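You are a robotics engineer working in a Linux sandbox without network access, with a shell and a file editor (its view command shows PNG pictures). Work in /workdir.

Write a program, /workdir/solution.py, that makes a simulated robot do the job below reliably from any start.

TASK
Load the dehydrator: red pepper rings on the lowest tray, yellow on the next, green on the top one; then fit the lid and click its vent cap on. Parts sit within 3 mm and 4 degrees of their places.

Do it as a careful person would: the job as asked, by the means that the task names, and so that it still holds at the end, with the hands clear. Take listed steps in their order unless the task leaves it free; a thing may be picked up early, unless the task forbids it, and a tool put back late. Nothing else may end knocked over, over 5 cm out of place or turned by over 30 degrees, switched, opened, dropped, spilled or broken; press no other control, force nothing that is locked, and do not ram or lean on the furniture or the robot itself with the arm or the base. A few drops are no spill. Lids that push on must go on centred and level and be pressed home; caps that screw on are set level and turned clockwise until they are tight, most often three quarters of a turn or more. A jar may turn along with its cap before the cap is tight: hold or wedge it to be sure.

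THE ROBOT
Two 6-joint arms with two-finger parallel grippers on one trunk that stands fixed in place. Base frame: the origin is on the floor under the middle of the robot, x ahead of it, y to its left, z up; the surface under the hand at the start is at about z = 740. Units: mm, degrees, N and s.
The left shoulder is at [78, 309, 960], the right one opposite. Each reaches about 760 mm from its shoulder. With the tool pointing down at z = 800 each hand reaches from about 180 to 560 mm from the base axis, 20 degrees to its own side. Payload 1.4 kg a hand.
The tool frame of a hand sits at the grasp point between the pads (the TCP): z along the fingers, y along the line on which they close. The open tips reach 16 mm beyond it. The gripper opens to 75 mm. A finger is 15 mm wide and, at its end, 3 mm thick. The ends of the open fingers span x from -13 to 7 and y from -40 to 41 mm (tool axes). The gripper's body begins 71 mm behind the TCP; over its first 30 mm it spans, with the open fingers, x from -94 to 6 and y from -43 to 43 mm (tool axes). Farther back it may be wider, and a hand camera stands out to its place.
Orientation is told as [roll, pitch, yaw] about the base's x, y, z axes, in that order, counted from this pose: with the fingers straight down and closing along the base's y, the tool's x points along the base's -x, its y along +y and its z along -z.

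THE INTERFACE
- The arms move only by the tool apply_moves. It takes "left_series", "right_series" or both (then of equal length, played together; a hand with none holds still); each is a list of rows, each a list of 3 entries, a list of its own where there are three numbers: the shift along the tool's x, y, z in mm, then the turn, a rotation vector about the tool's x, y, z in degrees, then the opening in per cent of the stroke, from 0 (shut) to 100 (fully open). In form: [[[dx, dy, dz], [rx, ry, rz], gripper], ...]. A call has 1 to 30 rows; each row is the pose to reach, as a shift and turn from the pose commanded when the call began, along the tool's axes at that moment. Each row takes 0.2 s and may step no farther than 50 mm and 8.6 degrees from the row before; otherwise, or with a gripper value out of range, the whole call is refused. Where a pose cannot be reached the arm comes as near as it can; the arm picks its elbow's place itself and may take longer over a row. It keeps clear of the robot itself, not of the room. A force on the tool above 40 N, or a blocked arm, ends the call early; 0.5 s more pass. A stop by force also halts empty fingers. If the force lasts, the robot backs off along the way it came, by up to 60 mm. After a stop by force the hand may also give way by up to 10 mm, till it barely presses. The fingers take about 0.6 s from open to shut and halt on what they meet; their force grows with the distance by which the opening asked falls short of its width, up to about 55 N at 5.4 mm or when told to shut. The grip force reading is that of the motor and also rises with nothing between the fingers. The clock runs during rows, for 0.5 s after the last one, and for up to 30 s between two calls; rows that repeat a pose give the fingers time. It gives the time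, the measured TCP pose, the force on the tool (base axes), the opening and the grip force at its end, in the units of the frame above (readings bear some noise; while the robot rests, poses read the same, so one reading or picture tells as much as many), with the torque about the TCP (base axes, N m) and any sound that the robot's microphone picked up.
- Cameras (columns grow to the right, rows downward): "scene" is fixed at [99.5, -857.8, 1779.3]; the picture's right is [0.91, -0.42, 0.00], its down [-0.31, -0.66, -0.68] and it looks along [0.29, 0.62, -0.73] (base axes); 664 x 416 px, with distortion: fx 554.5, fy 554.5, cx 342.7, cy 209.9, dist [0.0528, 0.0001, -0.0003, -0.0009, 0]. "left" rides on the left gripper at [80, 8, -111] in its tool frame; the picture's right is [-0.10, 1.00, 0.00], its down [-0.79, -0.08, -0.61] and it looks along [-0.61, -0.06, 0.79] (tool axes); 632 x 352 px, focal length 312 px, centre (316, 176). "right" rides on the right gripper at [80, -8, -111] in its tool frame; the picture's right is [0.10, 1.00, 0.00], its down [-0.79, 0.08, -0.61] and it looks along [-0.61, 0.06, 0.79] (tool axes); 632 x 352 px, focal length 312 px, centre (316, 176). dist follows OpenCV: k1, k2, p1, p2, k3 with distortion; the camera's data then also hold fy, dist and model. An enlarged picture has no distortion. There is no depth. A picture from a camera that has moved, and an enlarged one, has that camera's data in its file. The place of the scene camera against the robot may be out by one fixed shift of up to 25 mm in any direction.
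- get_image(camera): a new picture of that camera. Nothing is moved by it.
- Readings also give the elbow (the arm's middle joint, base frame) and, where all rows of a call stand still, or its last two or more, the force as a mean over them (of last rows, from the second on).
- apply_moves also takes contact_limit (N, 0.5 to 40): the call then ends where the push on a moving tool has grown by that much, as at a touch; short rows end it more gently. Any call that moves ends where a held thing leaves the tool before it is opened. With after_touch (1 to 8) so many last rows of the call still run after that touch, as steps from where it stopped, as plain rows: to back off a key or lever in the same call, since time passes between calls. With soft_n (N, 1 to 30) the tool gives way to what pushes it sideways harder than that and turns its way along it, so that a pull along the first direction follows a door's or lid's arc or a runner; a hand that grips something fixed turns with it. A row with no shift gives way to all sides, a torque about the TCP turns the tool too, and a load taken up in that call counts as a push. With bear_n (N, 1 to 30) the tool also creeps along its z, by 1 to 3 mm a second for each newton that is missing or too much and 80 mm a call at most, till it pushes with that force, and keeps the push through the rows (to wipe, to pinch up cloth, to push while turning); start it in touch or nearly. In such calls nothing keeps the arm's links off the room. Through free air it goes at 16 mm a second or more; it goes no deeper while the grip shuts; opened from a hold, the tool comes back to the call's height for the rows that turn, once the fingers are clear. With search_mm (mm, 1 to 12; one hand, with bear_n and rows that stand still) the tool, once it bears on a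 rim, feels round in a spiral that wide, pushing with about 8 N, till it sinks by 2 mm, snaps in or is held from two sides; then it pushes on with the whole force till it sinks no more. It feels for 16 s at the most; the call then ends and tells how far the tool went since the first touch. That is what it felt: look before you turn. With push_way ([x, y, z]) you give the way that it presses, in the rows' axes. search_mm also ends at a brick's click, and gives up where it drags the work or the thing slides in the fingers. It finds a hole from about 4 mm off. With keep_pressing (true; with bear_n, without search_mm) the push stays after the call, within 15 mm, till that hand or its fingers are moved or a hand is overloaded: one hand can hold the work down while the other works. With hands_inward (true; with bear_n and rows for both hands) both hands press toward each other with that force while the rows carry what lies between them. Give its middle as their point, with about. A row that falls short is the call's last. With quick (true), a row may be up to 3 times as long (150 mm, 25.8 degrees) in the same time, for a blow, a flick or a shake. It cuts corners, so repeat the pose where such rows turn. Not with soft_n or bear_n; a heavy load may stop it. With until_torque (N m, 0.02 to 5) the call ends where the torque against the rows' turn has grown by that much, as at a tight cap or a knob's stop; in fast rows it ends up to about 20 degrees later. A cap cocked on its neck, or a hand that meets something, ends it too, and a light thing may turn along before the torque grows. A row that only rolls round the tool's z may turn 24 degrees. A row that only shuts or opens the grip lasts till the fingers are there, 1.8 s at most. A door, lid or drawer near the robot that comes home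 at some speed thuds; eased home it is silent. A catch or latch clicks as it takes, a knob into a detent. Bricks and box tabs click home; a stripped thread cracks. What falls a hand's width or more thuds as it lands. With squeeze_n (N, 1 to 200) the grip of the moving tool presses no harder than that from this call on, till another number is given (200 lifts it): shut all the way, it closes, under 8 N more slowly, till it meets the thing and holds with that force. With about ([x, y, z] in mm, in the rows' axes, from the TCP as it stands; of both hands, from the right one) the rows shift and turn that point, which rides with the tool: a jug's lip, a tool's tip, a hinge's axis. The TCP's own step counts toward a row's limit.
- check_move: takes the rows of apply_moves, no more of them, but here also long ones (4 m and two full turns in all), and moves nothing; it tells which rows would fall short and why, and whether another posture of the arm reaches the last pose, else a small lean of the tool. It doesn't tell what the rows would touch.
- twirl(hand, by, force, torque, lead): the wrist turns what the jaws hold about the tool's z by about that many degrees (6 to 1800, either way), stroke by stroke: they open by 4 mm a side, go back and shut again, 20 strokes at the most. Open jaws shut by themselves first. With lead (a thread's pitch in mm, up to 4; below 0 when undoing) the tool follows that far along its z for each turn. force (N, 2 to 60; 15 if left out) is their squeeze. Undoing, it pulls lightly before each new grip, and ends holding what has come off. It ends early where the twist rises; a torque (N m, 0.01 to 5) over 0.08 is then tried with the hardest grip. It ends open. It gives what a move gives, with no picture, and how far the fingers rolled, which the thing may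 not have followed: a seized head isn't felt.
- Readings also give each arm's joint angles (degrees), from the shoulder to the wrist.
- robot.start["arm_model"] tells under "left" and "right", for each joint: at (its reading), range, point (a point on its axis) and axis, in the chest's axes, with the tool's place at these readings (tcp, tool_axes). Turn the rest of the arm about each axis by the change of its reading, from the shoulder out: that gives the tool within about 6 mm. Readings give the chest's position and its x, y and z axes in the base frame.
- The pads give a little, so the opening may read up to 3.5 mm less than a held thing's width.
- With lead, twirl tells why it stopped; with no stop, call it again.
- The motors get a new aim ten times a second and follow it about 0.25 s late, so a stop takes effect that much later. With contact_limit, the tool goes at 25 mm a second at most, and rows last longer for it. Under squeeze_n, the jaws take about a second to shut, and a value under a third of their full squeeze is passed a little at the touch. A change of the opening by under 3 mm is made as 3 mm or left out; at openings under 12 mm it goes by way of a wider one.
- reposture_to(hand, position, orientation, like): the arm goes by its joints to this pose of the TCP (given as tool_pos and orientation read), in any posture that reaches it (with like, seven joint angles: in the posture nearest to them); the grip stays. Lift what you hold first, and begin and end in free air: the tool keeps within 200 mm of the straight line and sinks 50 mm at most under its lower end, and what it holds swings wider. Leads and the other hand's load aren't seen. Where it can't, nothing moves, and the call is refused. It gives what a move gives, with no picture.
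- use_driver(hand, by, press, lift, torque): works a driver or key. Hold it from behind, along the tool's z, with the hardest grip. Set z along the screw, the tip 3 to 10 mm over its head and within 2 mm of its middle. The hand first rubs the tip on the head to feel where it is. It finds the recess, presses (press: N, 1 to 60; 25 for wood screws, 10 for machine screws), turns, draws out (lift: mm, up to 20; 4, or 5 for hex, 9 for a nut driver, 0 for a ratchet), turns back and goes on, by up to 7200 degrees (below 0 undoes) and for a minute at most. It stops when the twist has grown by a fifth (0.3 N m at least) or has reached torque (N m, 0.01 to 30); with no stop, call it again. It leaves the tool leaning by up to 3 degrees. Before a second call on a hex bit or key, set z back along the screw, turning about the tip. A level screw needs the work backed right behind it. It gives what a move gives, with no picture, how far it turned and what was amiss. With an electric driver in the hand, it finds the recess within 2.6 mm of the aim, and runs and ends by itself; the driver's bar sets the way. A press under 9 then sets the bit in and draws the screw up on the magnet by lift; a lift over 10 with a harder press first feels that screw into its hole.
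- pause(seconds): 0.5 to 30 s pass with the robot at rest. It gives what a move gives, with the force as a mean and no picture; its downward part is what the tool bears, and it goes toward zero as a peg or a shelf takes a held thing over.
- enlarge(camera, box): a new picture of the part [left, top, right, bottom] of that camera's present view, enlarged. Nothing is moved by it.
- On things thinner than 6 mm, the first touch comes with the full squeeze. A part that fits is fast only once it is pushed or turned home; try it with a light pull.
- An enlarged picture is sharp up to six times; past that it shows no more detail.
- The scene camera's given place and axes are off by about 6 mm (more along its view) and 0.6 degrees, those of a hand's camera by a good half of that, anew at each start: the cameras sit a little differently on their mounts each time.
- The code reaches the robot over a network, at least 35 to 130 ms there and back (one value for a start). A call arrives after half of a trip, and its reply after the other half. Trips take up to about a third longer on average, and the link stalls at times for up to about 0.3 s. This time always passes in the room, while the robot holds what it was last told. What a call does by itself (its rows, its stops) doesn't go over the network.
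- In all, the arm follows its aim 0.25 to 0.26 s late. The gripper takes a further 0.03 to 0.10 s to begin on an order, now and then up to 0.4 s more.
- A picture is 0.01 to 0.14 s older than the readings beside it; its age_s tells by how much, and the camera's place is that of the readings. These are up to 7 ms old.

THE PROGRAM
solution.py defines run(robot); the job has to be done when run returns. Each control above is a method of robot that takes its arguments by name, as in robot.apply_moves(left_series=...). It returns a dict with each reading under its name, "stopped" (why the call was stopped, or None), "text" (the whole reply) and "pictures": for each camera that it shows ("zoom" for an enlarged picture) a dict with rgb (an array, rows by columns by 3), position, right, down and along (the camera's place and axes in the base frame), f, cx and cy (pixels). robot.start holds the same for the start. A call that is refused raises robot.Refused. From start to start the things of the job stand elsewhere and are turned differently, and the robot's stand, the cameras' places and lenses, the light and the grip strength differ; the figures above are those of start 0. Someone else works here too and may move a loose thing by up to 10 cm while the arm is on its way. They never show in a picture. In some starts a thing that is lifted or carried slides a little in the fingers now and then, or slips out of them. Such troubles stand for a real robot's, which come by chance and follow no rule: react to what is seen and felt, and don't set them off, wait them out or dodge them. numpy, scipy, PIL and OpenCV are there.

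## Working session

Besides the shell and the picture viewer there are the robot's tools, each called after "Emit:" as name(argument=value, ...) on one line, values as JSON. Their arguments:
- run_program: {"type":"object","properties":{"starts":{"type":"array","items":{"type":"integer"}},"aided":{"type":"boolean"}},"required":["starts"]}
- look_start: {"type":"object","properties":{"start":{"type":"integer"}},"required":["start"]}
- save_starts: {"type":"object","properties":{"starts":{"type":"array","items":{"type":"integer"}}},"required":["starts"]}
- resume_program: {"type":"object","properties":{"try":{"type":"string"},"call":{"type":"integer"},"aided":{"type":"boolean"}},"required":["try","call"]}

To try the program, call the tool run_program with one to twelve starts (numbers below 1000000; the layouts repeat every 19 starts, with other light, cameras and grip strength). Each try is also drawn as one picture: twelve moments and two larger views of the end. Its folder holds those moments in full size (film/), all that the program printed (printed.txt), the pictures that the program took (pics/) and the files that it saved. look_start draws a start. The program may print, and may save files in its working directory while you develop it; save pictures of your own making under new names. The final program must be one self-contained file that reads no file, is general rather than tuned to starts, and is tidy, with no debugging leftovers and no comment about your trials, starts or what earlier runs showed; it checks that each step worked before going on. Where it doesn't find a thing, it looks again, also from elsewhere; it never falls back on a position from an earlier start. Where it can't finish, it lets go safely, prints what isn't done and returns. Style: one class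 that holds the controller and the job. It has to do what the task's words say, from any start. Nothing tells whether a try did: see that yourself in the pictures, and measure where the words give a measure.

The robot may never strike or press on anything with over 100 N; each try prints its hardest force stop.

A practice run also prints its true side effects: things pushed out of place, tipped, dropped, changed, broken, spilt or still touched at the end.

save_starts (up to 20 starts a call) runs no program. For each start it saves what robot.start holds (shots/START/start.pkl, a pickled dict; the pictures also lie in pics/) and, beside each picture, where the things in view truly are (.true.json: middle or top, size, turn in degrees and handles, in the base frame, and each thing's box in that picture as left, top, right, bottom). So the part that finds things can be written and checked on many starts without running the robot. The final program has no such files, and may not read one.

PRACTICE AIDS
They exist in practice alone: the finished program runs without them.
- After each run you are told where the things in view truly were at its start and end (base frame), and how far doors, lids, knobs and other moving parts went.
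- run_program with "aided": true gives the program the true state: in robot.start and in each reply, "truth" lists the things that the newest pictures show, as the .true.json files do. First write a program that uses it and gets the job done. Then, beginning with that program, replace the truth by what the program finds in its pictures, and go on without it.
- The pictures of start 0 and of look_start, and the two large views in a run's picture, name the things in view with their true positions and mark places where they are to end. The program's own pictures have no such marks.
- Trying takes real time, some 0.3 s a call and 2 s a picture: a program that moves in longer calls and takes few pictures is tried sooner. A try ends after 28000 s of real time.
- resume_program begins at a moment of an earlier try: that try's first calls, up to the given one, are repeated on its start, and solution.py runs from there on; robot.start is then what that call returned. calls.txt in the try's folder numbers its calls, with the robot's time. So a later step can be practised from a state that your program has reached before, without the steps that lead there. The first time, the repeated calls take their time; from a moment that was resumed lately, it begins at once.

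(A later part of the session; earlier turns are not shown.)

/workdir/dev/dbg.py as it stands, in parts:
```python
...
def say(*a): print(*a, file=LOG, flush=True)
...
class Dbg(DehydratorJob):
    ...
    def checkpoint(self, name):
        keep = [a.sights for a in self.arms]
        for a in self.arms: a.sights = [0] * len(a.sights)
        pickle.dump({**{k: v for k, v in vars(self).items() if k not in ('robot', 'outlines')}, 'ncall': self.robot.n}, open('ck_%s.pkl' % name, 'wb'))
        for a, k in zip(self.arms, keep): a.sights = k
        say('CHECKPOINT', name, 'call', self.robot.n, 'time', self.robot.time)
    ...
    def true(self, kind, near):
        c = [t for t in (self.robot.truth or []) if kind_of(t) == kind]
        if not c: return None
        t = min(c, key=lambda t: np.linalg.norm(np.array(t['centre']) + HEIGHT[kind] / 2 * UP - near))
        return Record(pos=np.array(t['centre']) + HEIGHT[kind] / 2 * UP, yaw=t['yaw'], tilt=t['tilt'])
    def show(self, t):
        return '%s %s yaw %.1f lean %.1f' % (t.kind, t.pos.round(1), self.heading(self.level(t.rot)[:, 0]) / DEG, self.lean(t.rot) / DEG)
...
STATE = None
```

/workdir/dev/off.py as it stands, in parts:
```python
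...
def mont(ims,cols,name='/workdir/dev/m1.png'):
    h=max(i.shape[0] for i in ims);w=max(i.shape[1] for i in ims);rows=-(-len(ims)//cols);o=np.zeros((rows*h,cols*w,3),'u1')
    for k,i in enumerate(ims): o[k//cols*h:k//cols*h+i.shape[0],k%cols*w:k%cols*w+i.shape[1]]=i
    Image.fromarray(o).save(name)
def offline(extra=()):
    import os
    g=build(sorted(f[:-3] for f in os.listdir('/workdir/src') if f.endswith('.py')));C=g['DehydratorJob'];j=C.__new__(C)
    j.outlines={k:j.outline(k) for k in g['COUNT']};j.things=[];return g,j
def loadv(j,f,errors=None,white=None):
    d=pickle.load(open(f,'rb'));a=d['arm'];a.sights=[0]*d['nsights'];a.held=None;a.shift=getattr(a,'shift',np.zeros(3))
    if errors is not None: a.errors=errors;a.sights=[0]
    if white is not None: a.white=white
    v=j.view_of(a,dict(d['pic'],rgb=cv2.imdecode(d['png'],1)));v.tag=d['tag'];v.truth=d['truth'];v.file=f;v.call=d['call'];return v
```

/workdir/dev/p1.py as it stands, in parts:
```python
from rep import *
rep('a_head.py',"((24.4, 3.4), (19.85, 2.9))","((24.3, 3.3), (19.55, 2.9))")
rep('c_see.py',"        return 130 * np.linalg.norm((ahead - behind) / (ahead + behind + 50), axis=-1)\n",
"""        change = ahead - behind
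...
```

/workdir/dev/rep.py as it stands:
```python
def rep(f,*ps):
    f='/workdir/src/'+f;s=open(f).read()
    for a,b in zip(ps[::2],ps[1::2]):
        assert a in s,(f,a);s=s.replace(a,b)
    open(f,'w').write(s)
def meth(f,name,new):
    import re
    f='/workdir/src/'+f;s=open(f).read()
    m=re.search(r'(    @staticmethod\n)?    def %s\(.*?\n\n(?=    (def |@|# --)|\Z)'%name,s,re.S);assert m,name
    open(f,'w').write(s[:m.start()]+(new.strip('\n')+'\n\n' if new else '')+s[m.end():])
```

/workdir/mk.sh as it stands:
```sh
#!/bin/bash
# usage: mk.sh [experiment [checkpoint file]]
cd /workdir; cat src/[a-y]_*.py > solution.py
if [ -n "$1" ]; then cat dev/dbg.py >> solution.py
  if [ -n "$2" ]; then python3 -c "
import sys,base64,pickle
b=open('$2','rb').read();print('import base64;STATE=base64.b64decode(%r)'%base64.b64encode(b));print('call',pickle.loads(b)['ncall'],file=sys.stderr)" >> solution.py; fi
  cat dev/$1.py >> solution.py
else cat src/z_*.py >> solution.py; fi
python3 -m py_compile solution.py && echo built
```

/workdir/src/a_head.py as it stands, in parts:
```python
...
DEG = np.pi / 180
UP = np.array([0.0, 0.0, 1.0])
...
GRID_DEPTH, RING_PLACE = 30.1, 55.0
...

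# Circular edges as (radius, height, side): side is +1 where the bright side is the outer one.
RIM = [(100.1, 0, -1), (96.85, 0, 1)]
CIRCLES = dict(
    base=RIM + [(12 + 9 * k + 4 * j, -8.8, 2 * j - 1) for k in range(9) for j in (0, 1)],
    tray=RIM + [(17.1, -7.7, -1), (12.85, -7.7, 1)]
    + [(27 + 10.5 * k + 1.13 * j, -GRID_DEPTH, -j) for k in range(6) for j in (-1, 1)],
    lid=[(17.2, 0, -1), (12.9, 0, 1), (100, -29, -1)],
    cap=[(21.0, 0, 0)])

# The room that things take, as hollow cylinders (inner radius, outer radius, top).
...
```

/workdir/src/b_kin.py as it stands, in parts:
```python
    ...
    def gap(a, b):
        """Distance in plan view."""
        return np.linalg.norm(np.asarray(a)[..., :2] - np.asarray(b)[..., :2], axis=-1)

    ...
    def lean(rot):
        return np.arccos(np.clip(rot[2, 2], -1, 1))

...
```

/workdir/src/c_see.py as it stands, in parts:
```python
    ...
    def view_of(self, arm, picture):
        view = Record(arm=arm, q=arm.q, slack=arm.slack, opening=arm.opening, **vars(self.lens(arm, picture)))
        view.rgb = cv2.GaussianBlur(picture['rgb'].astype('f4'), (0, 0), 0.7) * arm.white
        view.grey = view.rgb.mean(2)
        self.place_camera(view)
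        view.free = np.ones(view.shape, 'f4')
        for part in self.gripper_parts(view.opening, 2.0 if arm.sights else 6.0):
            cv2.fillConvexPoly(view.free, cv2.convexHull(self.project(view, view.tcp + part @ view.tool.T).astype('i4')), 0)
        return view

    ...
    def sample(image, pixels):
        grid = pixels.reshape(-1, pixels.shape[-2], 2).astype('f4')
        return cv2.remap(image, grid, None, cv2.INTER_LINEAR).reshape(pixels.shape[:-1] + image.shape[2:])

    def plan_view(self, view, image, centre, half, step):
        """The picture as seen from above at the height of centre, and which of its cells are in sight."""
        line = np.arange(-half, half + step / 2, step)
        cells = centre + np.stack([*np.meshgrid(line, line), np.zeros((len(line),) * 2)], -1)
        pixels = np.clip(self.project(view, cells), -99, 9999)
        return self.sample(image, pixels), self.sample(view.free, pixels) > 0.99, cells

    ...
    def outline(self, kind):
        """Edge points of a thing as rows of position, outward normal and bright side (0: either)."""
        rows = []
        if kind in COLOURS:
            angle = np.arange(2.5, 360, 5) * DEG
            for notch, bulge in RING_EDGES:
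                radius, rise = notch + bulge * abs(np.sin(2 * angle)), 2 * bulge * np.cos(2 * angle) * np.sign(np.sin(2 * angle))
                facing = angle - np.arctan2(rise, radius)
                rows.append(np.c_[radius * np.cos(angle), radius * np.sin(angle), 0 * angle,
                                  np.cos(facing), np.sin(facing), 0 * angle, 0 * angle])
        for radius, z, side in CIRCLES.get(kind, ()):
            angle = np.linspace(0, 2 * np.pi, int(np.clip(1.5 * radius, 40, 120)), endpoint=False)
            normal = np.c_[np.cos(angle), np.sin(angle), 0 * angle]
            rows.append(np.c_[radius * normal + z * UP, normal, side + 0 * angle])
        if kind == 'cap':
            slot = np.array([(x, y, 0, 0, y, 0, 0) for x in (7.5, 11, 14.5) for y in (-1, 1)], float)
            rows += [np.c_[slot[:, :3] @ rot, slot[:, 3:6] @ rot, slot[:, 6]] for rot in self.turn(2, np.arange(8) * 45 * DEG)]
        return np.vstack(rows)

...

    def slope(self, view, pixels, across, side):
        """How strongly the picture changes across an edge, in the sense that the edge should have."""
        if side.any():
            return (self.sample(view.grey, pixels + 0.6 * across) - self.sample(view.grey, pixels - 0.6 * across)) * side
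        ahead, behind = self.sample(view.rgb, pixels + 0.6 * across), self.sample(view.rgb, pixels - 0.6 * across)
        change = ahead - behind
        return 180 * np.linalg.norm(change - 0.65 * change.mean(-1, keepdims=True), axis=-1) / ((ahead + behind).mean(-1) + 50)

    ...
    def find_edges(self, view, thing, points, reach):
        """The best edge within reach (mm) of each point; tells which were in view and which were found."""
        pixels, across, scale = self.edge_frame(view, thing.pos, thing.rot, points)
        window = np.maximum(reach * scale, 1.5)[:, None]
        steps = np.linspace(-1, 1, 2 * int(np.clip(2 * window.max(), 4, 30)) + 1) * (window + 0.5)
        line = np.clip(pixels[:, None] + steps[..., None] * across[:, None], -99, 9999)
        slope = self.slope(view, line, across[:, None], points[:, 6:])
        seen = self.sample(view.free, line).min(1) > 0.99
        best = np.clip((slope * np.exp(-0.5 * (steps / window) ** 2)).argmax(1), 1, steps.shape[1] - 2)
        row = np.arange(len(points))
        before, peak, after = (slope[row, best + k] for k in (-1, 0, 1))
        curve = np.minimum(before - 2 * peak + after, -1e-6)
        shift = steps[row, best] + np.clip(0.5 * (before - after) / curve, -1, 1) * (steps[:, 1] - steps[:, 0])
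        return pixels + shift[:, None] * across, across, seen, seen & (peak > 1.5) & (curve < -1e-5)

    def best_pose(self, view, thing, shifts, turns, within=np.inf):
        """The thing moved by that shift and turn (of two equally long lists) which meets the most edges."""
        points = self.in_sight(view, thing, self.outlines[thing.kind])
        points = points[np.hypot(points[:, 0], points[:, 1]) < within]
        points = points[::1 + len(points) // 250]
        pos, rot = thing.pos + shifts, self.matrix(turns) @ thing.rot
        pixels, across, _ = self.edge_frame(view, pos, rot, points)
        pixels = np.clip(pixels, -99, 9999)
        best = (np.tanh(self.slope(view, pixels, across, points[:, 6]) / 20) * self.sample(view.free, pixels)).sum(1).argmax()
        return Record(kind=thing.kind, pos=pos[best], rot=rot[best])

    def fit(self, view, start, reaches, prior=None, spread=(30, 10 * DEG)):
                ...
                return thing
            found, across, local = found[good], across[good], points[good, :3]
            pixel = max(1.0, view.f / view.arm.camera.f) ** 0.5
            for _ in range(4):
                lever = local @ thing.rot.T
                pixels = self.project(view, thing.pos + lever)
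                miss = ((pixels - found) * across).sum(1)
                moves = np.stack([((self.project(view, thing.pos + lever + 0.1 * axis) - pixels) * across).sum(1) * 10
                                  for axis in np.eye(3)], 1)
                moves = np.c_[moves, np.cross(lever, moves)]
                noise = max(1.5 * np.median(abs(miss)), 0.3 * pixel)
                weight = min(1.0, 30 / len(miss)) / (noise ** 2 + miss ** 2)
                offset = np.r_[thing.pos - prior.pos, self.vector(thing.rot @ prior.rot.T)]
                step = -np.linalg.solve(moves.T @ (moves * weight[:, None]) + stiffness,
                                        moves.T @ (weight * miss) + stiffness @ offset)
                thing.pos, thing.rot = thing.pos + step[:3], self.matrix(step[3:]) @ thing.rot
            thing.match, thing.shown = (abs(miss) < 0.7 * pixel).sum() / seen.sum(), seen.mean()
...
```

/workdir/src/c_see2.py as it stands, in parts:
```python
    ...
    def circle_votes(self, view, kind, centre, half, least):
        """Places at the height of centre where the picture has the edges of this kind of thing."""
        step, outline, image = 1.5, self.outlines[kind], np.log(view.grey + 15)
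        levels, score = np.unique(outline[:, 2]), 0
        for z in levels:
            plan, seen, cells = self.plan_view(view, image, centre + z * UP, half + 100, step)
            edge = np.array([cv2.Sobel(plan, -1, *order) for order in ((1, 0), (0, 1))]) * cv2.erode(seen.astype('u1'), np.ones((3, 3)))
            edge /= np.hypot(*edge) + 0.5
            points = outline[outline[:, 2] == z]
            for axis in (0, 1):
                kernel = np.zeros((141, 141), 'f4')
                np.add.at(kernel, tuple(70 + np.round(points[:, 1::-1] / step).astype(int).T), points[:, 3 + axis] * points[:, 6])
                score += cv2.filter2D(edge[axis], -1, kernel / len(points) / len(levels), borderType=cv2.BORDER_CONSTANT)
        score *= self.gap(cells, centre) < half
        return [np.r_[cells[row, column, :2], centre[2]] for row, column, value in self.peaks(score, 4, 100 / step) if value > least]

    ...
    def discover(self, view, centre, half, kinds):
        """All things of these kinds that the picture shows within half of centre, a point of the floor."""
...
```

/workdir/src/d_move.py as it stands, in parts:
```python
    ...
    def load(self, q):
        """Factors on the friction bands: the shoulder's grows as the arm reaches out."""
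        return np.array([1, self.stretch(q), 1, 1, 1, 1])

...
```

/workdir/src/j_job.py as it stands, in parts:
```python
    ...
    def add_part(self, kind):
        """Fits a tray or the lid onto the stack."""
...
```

```bash
cd /workdir && ls shots/4 shots/4/pics && python3 -c "
import json
d=json.load(open('shots/4/pics/000_scene.true.json'))
for t in (d if isinstance(d,list) else d.get('things',d)):
    if 'ring' not in t['name']: print(t)
" ; cat dev/sv.py dev/off.py; ls runs/019_start4 | grep -v '^v[0-9]'; tail -30 runs/019_start4/printed.txt | cut -c1-400
```

```text
shots/4:
pics
start.pkl

shots/4/pics:
000_left.json
000_left.png
000_left.true.json
000_right.json
000_right.png
000_right.true.json
000_scene.json
000_scene.png
000_scene.true.json
{'name': 'dehydrator base', 'centre': [454.0, 262.0, 771.0], 'size': [212.0, 212.0, 62.0], 'yaw': -95.0, 'tilt': 0, 'foot_top_z': [740.0, 802.0], 'box': [274, 157, 359, 242]}
{'name': 'drying tray', 'centre': [275.0, 519.0, 757.0], 'size': [200.0, 200.0, 34.0], 'yaw': 5.0, 'tilt': 0, 'foot_top_z': [740.0, 774.0], 'handles': [[275.0, 519.0, 756.0]], 'box': [211, 271, 298, 358]}
{'name': 'drying tray', 'centre': [396.0, 772.0, 757.0], 'size': [200.0, 200.0, 34.0], 'yaw': 94.0, 'tilt': 0, 'foot_top_z': [740.0, 774.0], 'handles': [[396.0, 772.0, 756.0]], 'box': [87, 276, 180, 365]}
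{'name': 'drying tray', 'centre': [499.0, 500.0, 757.0], 'size': [200.0, 200.0, 34.0], 'yaw': -1.0, 'tilt': 0, 'foot_top_z': [740.0, 774.0], 'handles': [[499.0, 500.0, 756.0]], 'box': [180, 188, 264, 269]}
# usage: sv.py run ids...   shows views with the program's idea of the things
from off import *
g,j=offline();globals().update(g)
run=glob.glob('/workdir/runs/%s*'%sys.argv[1])[0];ims=[];raw='raw' in sys.argv
for k in [a for a in sys.argv[2:] if a.isdigit()]:
    f='%s/v%03d.pkl'%(run,int(k));d=pickle.load(open(f,'rb'));held=getattr(d['arm'],'held',None);v=loadv(j,f)
    th=[] if raw else [t for t in d.get('things',[]) if t.pos is not None and j.gap(t.pos,v.tcp)<400]
    if held and not raw: th.append(Record(kind=held.kind,pos=v.tcp+v.tool@held.pos,rot=v.tool@held.rot))
    im=draw(j,v,th);cv2.putText(im,'v%s %s'%(k,d['tag']),(4,14),0,.5,(255,255,0));ims.append(im)
mont(ims,2 if len(ims)<7 else 3);print('ok')
import sys,pickle,glob,json,time,numpy as np
from PIL import Image
np.set_printoptions(precision=2,suppress=True,linewidth=170)
def build(names):
    g={};exec(compile(''.join(open(f'/workdir/src/{n}.py').read() for n in names),'core','exec'),g);return g
import cv2
def draw(j,v,things,sc=1,crop=None):
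    im=cv2.resize(np.clip(255*(np.maximum(v.rgb,0)/255)**.7,0,255).astype('u1'),None,fx=sc,fy=sc,interpolation=cv2.INTER_CUBIC)
    m=cv2.resize(v.free,None,fx=sc,fy=sc)<.5;im[m,2]=np.minimum(im[m,2].astype(int)+50,255)
    for t in things:
        if t is None: continue
        if isinstance(t,np.ndarray): cv2.circle(im,tuple(((j.project(v,t)+.5)*sc).astype(int)),3,(255,0,255),-1);continue
        S=j.in_sight(v,t,j.outlines[t.kind])
        for p in j.project(v,t.pos+S[:,:3]@t.rot.T): cv2.circle(im,tuple(np.round((p+.5)*sc-.5).astype(int)),0,(0,255,255),-1)
        p=j.project(v,t.pos)*sc;cv2.putText(im,'%s %.2f %.2f'%(t.kind[0],getattr(t,'match',0),getattr(t,'shown',0)),(int(p[0])-20,int(p[1])),0,.35,(255,255,255))
    return im
def mont(ims,cols,name='/workdir/dev/m1.png'):
    h=max(i.shape[0] for i in ims);w=max(i.shape[1] for i in ims);rows=-(-len(ims)//cols);o=np.zeros((rows*h,cols*w,3),'u1')
    for k,i in enumerate(ims): o[k//cols*h:k//cols*h+i.shape[0],k%cols*w:k%cols*w+i.shape[1]]=i
    Image.fromarray(o).save(name)
def offline(extra=()):
    import os
    g=build(sorted(f[:-3] for f in os.listdir('/workdir/src') if f.endswith('.py')));C=g['DehydratorJob'];j=C.__new__(C)
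    j.outlines={k:j.outline(k) for k in g['COUNT']};j.things=[];return g,j
def loadv(j,f,errors=None,white=None):
    d=pickle.load(open(f,'rb'));a=d['arm'];a.sights=[0]*d['nsights'];a.held=None;a.shift=getattr(a,'shift',np.zeros(3))
    if errors is not None: a.errors=errors;a.sights=[0]
    if white is not None: a.white=white
    v=j.view_of(a,dict(d['pic'],rgb=cv2.imdecode(d['png'],1)));v.tag=d['tag'];v.truth=d['truth'];v.file=f;v.call=d['call'];return v
calls.txt
ck_green.pkl
ck_red.pkl
ck_traygreen.pkl
ck_trayyellow.pkl
ck_yellow.pkl
film
film.png
log.txt
pics
printed.txt
solution.py
```

View /workdir/start0/pics/000_scene.png

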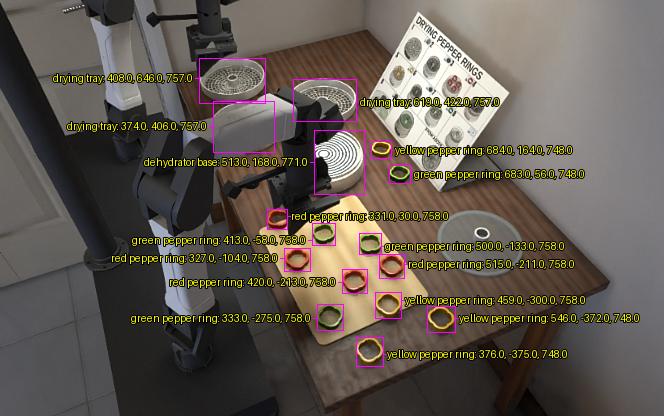

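```bash
cd /workdir && cat > dev/x9.py <<'E'
class X(Dbg):
    def main(s):
        for t in s.things: say(s.show(t), t.placed)
        s.add_part('lid');s.checkpoint('lid')
def run(robot): X(robot,STATE).main()
E
./mk.sh x9 runs/019_start4/ck_green.pkl; tail -3 runs/019_start4/calls.txt | cut -c1-200
```

```text
built
796 1211.3 s enlarge
797 1211.3 s enlarge
798 1211.4 s enlargecall 798
```

Emit:
resume_program(try="019_start4", call=798, aided=true)

```text
start 4: the program crashed; ended at 1392 s after 82 calls; force stops 0; side effects: none; picture: runs/020_start4/film.png
truly, at the start (base frame, mm): dehydrator base middle [454.0, 262.0, 771.0], turned -95.0 degrees; drying tray middle [275.0, 519.0, 757.0], turned 5.0 degrees; red pepper ring middle [355.0, -89.0, 758.0], turned -171.0 degrees; red pepper ring middle [230.0, -15.0, 758.0], turned 24.0 degrees; red pepper ring middle [561.0, 88.0, 748.0], turned -54.0 degrees; red pepper ring middle [228.0, 71.0, 758.0], turned 54.0 degrees; drying tray middle [396.0, 772.0, 757.0], turned 94.0 degrees; yellow pepper ring middle [316.0, 71.0, 758.0], turned 83.0 degrees; yellow pepper ring middle [272.0, -189.0, 758.0], turned -46.0 degrees; yellow pepper ring middle [273.0, -94.0, 758.0], turned 81.0 degrees; yellow pepper ring middle [428.0, -129.0, 758.0], turned -77.0 degrees; drying tray middle [499.0, 500.0, 757.0], turned -1.0 degrees; green pepper ring middle [442.0, -19.0, 758.0], turned -151.0 degrees; green pepper ring middle [322.0, -290.0, 748.0], turned -13.0 degrees; green pepper ring middle [402.0, 73.0, 758.0], turned 79.0 degrees; green pepper ring middle [318.0, -12.0, 758.0], turned 66.0 degrees
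truly, at the end (base frame, mm): dehydrator base middle [454.0, 262.0, 771.0], turned -95.0 degrees; drying tray middle [453.0, 263.0, 812.0], turned -54.0 degrees; red pepper ring middle [488.0, 222.0, 807.0], turned -4.0 degrees; red pepper ring middle [411.0, 227.0, 807.0], turned 86.0 degrees; drying tray middle [450.0, 263.0, 866.0], turned 37.0 degrees; yellow pepper ring middle [414.0, 304.0, 834.0], turned 85.0 degrees; yellow pepper ring middle [486.0, 222.0, 834.0], turned -4.0 degrees; yellow pepper ring middle [408.0, 227.0, 834.0], turned 175.0 degrees; yellow pepper ring middle [492.0, 298.0, 834.0], turned -4.0 degrees; drying tray middle [451.0, 263.0, 839.0], turned -24.0 degrees; green pepper ring middle [484.0, 223.0, 861.0], turned 175.0 degrees; green pepper ring middle [491.0, 300.0, 861.0], turned 85.0 degrees; green pepper ring middle [413.0, 304.0, 861.0], turned 87.0 degrees; green pepper ring middle [409.0, 226.0, 861.0], turned 86.0 degrees; dehydrator lid middle [340.0, -19.0, 769.0], turned 99.0 degrees; vent cap middle [268.0, 247.0, 749.0], turned -162.0 degrees
Traceback (most recent call last):
  File "solution.py", line 1470, in run
    def run(robot): X(robot,STATE).main()
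                    ~~~~~~~~~~~~~~~~~~~^^
  File "solution.py", line 1469, in main
    s.add_part('lid');s.checkpoint('lid')
    ~~~~~~~~~~^^^^^^^
  File "solution.py", line 1456, in g
    self.tag = name; r = f(self, *a, **k)
                         ~^^^^^^^^^^^^^^^
  File "solution.py", line 1360, in add_part
    target = self.handiest(arm, self.fetch(kind, [self.place_on_top(kind)]))
                                ~~~~~~~~~~^^^^^^^^^^^^^^^^^^^^^^^^^^^^^^^^^
  File "solution.py", line 1327, in fetch
    raise Trouble(f'no {NAMES[kind]} was found')
<run_path>.Trouble: no lid was found
```

```bash
cd /workdir && cut -c1-220 runs/020_start4/log.txt | head -80
```

```text
base [458.5 262.9 802.9] yaw 175.5 lean 0.0 True
lid [ 639.9 -133.2  777. ] yaw -0.0 lean 0.6 False
cap [273.6 248.7 760.3] yaw 16.0 lean 1.3 False
tray [458.5 262.9 829.2] yaw -54.0 lean 0.0 True
red [422.8 304.7 815.1] yaw 85.5 lean 0.0 True
red [416.8 227.2 815.1] yaw -4.4 lean 0.0 True
red [493.1 222.1 815.1] yaw 176.1 lean 0.0 True
red [500.5 298.8 815.1] yaw 87.2 lean 0.0 True
tray [458.1 263.  855.7] yaw -24.0 lean 0.0 True
yellow [420.6 304.3 841.6] yaw -4.8 lean 0.0 True
yellow [415.1 227.1 841.6] yaw -4.5 lean 0.0 True
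yellow [493.8 221.4 841.6] yaw -4.2 lean 0.0 True
yellow [499.  297.7 841.6] yaw 85.7 lean 0.0 True
tray [456.1 262.8 882.4] yaw -54.4 lean 0.0 True
green [414.9 225.2 868.3] yaw -3.8 lean 0.0 True
green [497.3 298.9 868.3] yaw -4.1 lean 0.0 True
green [419.6 303.9 868.3] yaw -3.8 lean 0.0 True
green [490.5 222.2 868.3] yaw -4.4 lean 0.0 True
green [542.  289.  868.6] yaw 12.3 lean 0.7 False
>add_part 798 lid
   refit v1 tray [456.3 263.5 883. ] yaw -52.8 lean 0.2 d [0.2 0.7 0.6] m 0.86 s 0.37  | true [450. 263. 883.] 37.0 0
>relay 800 lid [ 639.9 -133.2  777. ] yaw -0.0 lean 0.6
>inspect 800 right lid [ 639.9 -133.2  777. ] yaw -0.0 lean 0.6
>take 803 right lid [ 637.3 -133.6  774.8] yaw -0.0 lean 0.4 cost 3.6 tilt 30
   refit v3 lid [ 636.6 -131.6  774.7] yaw -0.0 lean 0.6 d [-0.7  2.  -0. ] m 0.87 s 0.77  
   refit v4 lid [ 636.8 -131.6  774.9] yaw -0.0 lean 0.7 d [0.2 0.  0.2] m 0.72 s 0.77  
   settle 2 moves [0.4 0.2 1.4] [0.2 0.4 0.2]
   grip 811 0 -> 34.2 27.3
   refit v5 lid [ 627.6 -133.9  796.2] yaw 0.0 lean 2.2 d [-1.2 -0.1 -1.1] m 0.63 s 0.67  
>set_down 813 right lid [350. -15. 789.] yaw -47.4 lean 0.0
   refit v6 lid [351.  -18.  820.2] yaw 22.5 lean 1.6 d [4.8 1.9 0.4] m 0.53 s 0.69  
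   grip 818 46.2 -> 46.3 0.0
>inspect 819 left lid [350.5 -14.7 788. ] yaw 22.7 lean 0.2
<inspect FAILED
```

View /workdir/runs/020_start4/film.png

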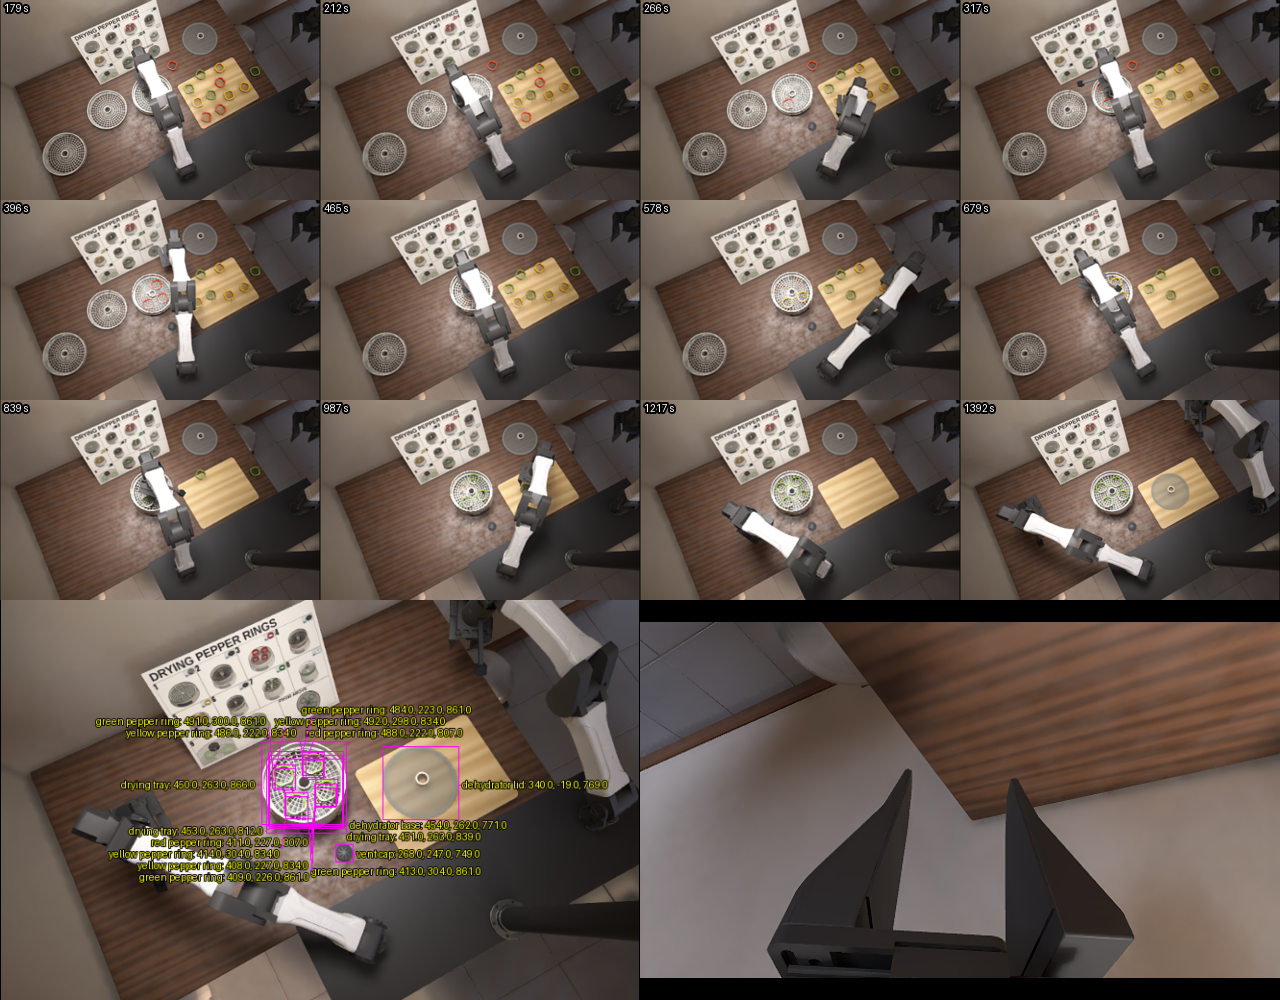

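```bash
cd /workdir/dev && python3 sv.py 020 4 5 6 7 8 1 raw
```

```text
ok
```

View /workdir/dev/m1.png

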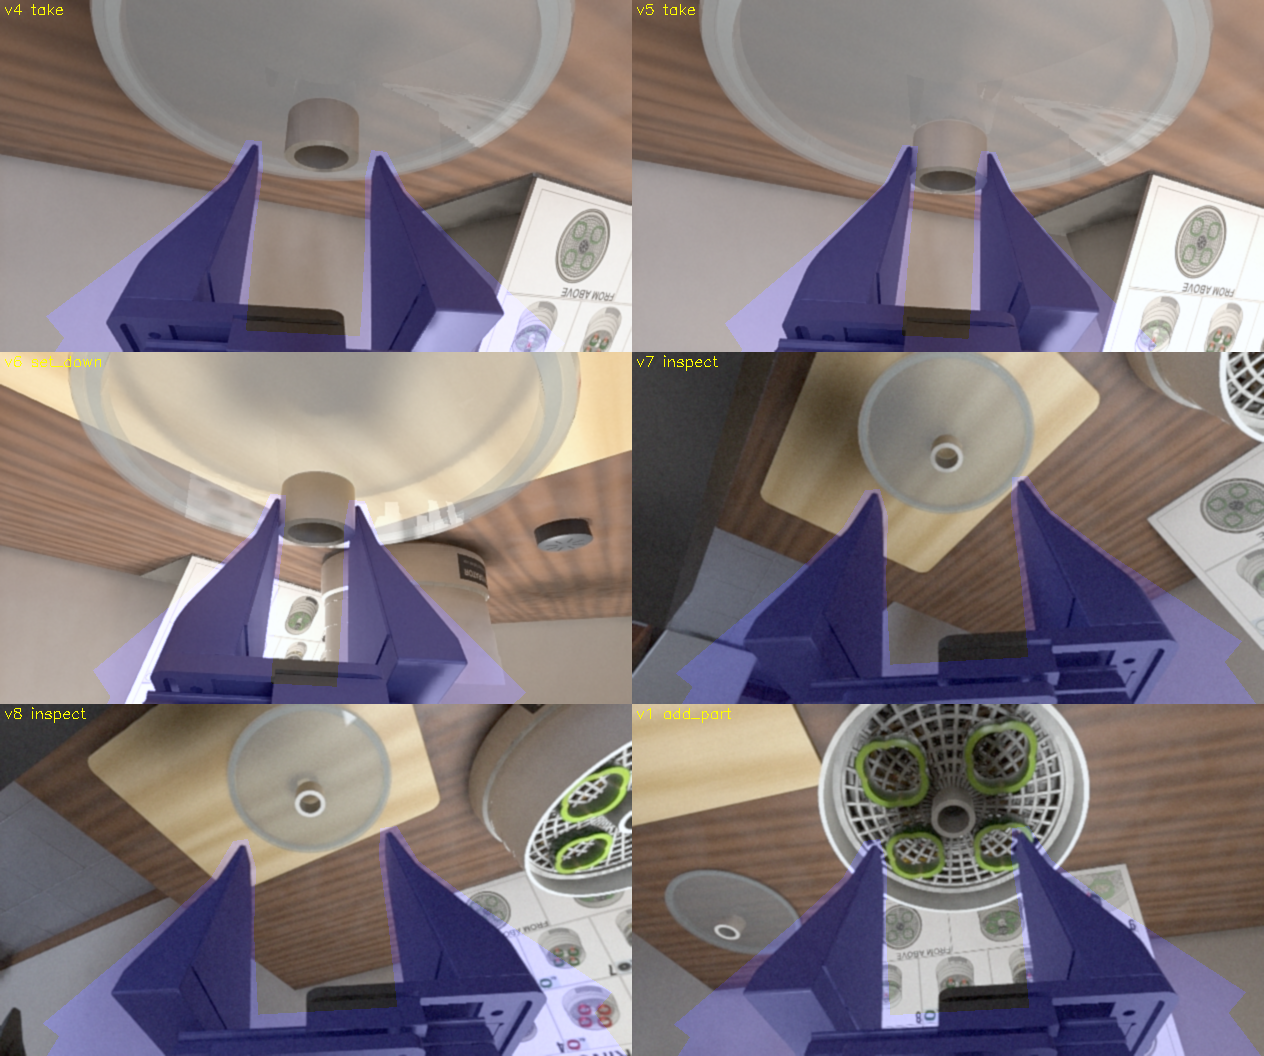

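```bash
cd /workdir/dev && cat > q24.py <<'E'
from off import *
g,j=offline();globals().update(g)
ims=[]
for f in ['020_start4/v003','020_start4/v005','020_start4/v006','020_start4/v007']:
    v=loadv(j,'/workdir/runs/%s.pkl'%f)
    r,gr,b=np.log(v.rgb+6).transpose(2,0,1)
    t=np.clip((b-r+0.9)*255,0,255).astype('u1')
    ims+= [np.clip(v.rgb,0,255).astype('u1'),np.dstack([t]*3)]
mont(ims,2)
E
python3 q24.py
```

```text
(no output)
```

View /workdir/dev/m1.png

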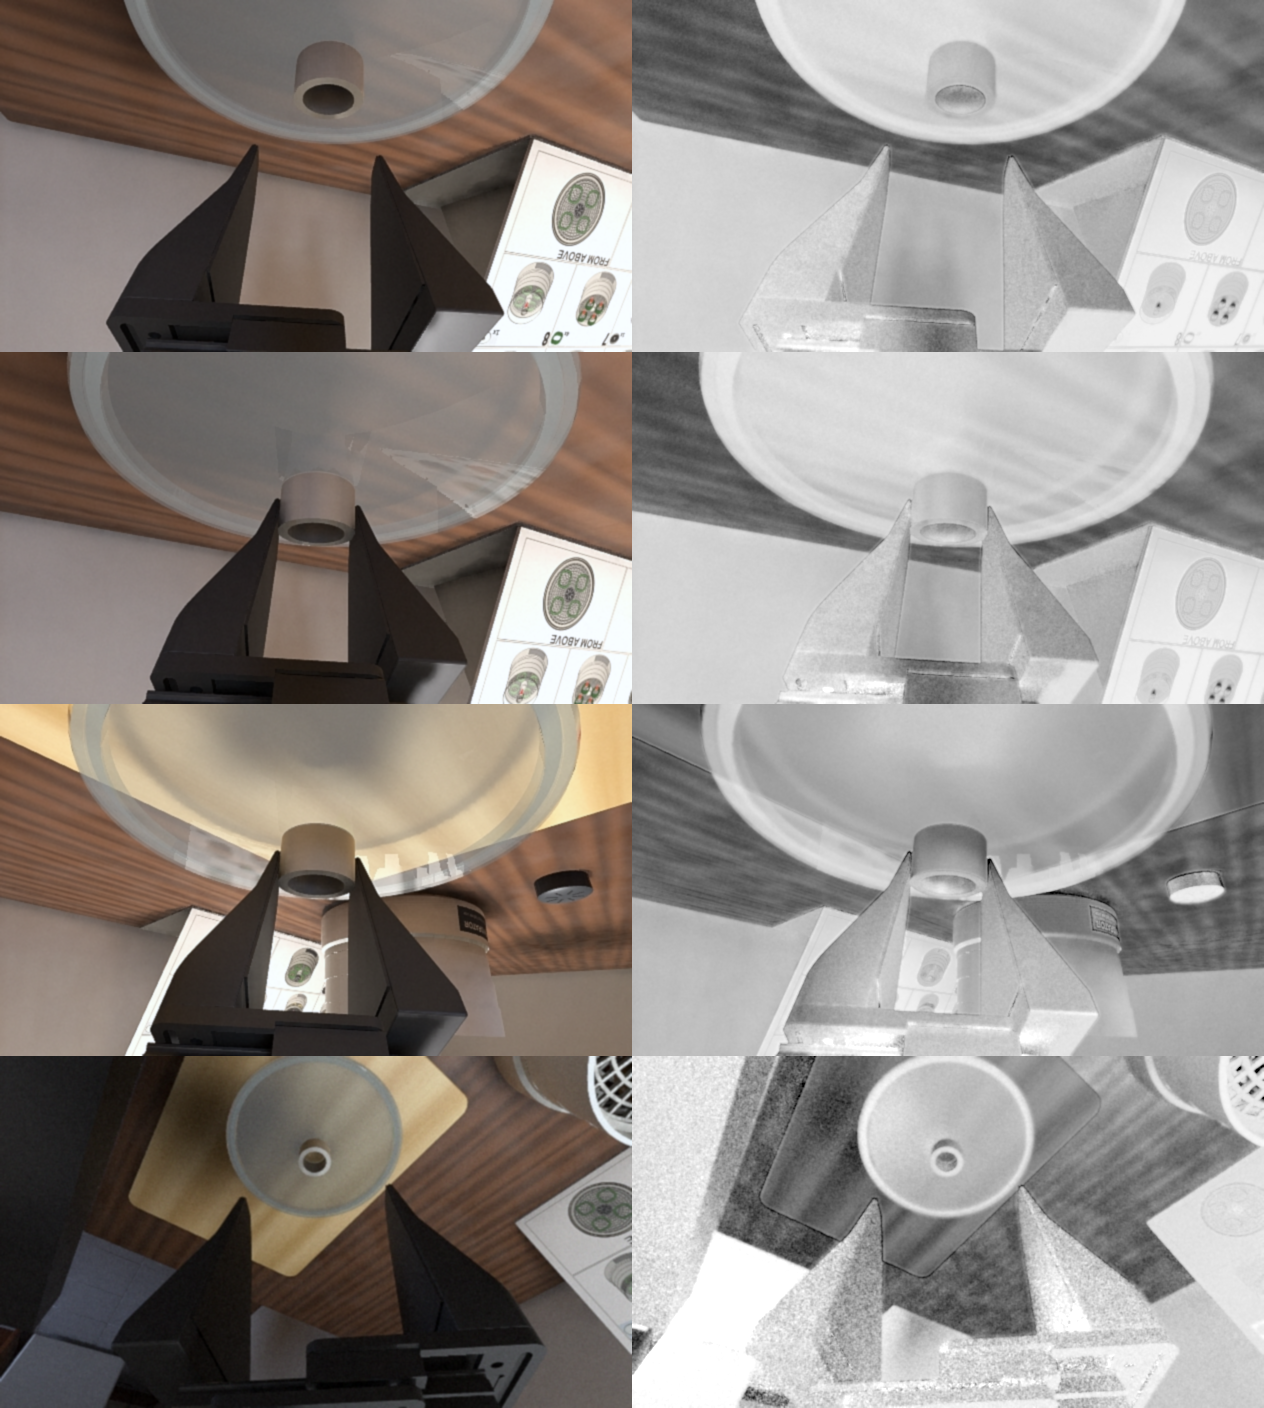

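```bash
cd /workdir/dev && python3 - <<'E'
from rep import *
rep('a_head.py',"""# Circular edges as (radius, height, side): side is +1 where the bright side is the outer one.
RIM = [(100.1, 0, -1), (96.85, 0, 1)]
CIRCLES = dict(
    base=RIM + [(12 + 9 * k + 4 * j, -8.8, 2 * j - 1) for k in range(9) for j in (0, 1)],
    tray=RIM + [(17.1, -7.7, -1), (12.85, -7.7, 1)]
    + [(27 + 10.5 * k + 1.13 * j, -GRID_DEPTH, -j) for k in range(6) for j in (-1, 1)],
    lid=[(17.2, 0, -1), (12.9, 0, 1), (100, -29, -1)],
    cap=[(21.0, 0, 0)])
""","""# Circular edges as (radius, height, brighter side, bluer side), where +1 is the outer side and 0 either.
RIM = [(100.1, 0, -1, 0), (96.85, 0, 1, 0)]
CIRCLES = dict(
    base=RIM + [(12 + 9 * k + 4 * j, -8.8, 2 * j - 1, 0) for k in range(9) for j in (0, 1)],
    tray=RIM + [(17.1, -7.7, -1, 0), (12.85, -7.7, 1, 0)]
    + [(27 + 10.5 * k + 1.13 * j, -GRID_DEPTH, -j, 0) for k in range(6) for j in (-1, 1)],
    lid=[(17.2, 0, -1, 0), (12.9, 0, 1, 0), (100, -29, 0, -1)],
    cap=[(21.0, 0, 0, 0)])
""")
rep('c_see.py',"""        view.grey = view.rgb.mean(2)
""","""        view.grey = view.rgb.mean(2)
        view.tones = np.dstack([view.grey, 100 * np.log((view.rgb[..., 2] + 6) / (view.rgb[..., 0] + 6))])
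""","outward normal and bright side (0: either).","outward normal, brighter side and bluer side.",
"np.cos(facing), np.sin(facing), 0 * angle, 0 * angle])","np.cos(facing), np.sin(facing), np.zeros((len(angle), 3))])",
"for radius, z, side in CIRCLES","for radius, z, *sides in CIRCLES",
"normal, side + 0 * angle])","normal, np.tile(sides, (len(angle), 1))])",
"[(x, y, 0, 0, y, 0, 0) for x","[(x, y, 0, 0, y, 0, 0, 0) for x","slot[:, 6]]","slot[:, 6:]]",
"def slope(self, view, pixels, across, side):","def slope(self, view, pixels, across, sides):",
"""        if side.any():
            return (self.sample(view.grey, pixels + 0.6 * across) - self.sample(view.grey, pixels - 0.6 * across)) * side
""","""        if sides.any():
            return ((self.sample(view.tones, pixels + 0.6 * across) - self.sample(view.tones, pixels - 0.6 * across)) * sides).sum(-1)
""","across[:, None], points[:, 6:])","across[:, None], points[:, None, 6:])","pixels, across, points[:, 6]) / 20","pixels, across, points[:, 6:]) / 20")
rep('c_see2.py',"""        step, outline, image = 1.5, self.outlines[kind], np.log(view.grey + 15)
""","""        step, outline = 1.5, self.outlines[kind]
""","""            plan, seen, cells = self.plan_view(view, image, centre + z * UP, half + 100, step)
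""","""            points = outline[outline[:, 2] == z]
            image = np.log(view.grey + 15) if points[:, 6].any() else view.tones[..., 1] / 100
            plan, seen, cells = self.plan_view(view, image, centre + z * UP, half + 100, step)
""","""            points = outline[outline[:, 2] == z]
            for axis""","""            for axis""","* points[:, 6])","* points[:, 6:].sum(1))")
E
cat > q25.py <<'E'
from off import *
g,j=offline();globals().update(g)
import os
for f in sorted(glob.glob('/workdir/runs/020_start4/v*.pkl'))[:12]+sorted(glob.glob('/workdir/runs/013_start*/v*.pkl')):
    d=pickle.load(open(f,'rb'))
    if not d['nsights'] or not d['truth']: continue
    tr=[t for t in d['truth'] if 'lid' in t['name']]
    v=loadv(j,f);j.board=d.get('board');j.things=[]
    c=v.pos+v.rot@(0,-.23,.97)*(745-v.pos[2])/(v.rot@(0,-.23,.97))[2]
    if d['tag'] not in('inspect','survey','relay'): continue
    r=j.discover(v,c,260,('lid',))
    if tr and j.gap(tr[0]['centre'],c)<260 or r: print(f[14:],d['tag'],tr and tr[0]['centre'],[(t.pos.round(1),round(t.match,2),round(t.shown,2),round(j.lean(t.rot)/DEG,1)) for t in r])
E
python3 q25.py 2>&1 | sed 's/np.float64//g;s/array//g' | head -70
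```

```text
020_start4/v002.pkl inspect [] [(([ 636.4, -134. ,  776. ]), (0.94), (0.92), (0.5))]
020_start4/v007.pkl inspect [] [(([345.6, -20.8, 790.3]), (0.92), (0.92), (1.0))]
020_start4/v008.pkl inspect [] [(([345.4, -21.9, 788.7]), (0.79), (0.94), (0.9))]
020_start4/v012.pkl inspect [] [(([346.1, -19.5, 785.4]), (0.64), (0.77), (0.5))]
```

```bash
cd /workdir/dev && sed -i "/d\['tag'\] not in/d; s/if not d\['nsights'\] or not d\['truth'\]: continue/if not d['nsights']: continue/; s/tr=\[t for t in d\['truth'\] if/tr=[t for t in d['truth'] or [] if/" q25.py && time python3 q25.py 2>&1 | sed 's/np.float64//g;s/array//g' | head -70
```

```text
020_start4/v002.pkl inspect [] [(([ 636.4, -134. ,  776. ]), (0.94), (0.92), (0.5))]
020_start4/v007.pkl inspect [] [(([345.6, -20.8, 790.3]), (0.92), (0.92), (1.0))]
020_start4/v008.pkl inspect [] [(([345.4, -21.9, 788.7]), (0.79), (0.94), (0.9))]
020_start4/v012.pkl inspect [] [(([346.1, -19.5, 785.4]), (0.64), (0.77), (0.5))]
013_start0/v019.pkl  [] [(([ 737.9, -213.4,  778.3]), (0.84), (0.92), (1.0))]
013_start0/v020.pkl  [] [(([ 737.6, -216.8,  781.6]), (0.81), (0.88), (1.1))]
013_start0/v022.pkl  [] [(([ 738.2, -217.6,  781.6]), (0.89), (0.75), (1.1))]
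013_start0/v031.pkl  [] [(([357.6, 415. , 769.2]), (0.67), (0.76), (3.6))]
013_start0/v033.pkl  [] [(([357. , 414.3, 769.3]), (0.68), (0.76), (3.4))]
013_start0/v042.pkl  [] [(([ 737.2, -220.3,  778.7]), (0.88), (0.86), (0.8))]
013_start4/v019.pkl  [] [(([ 632.2, -130.5,  774.5]), (0.94), (0.98), (0.5))]
013_start4/v022.pkl  [] [(([ 638.7, -132.4,  777.4]), (0.98), (0.77), (0.7))]
013_start4/v023.pkl  [] [(([ 636.6, -125.9,  779.6]), (0.97), (0.86), (0.8))]
013_start6/v022.pkl  [695.0, 13.0, 759.0] [(([702.9,   9.7, 777.2]), (0.94), (0.95), (0.9))]
013_start6/v023.pkl  [695.0, 13.0, 759.0] []
013_start6/v037.pkl  [695.0, 13.0, 759.0] [(([703.7,  10.8, 780. ]), (0.97), (0.78), (1.4))]
013_start6/v038.pkl  [695.0, 13.0, 759.0] [(([704. ,   9. , 775.4]), (0.84), (0.96), (1.2))]
013_start8/v019.pkl  [] [(([694.5, -88.9, 778.3]), (0.87), (0.86), (0.8))]
013_start8/v022.pkl  [] [(([700.4, -91.8, 777.7]), (0.88), (0.86), (0.6))]
real	0m7.580s
user	0m7.272s
sys	0m0.789s
```

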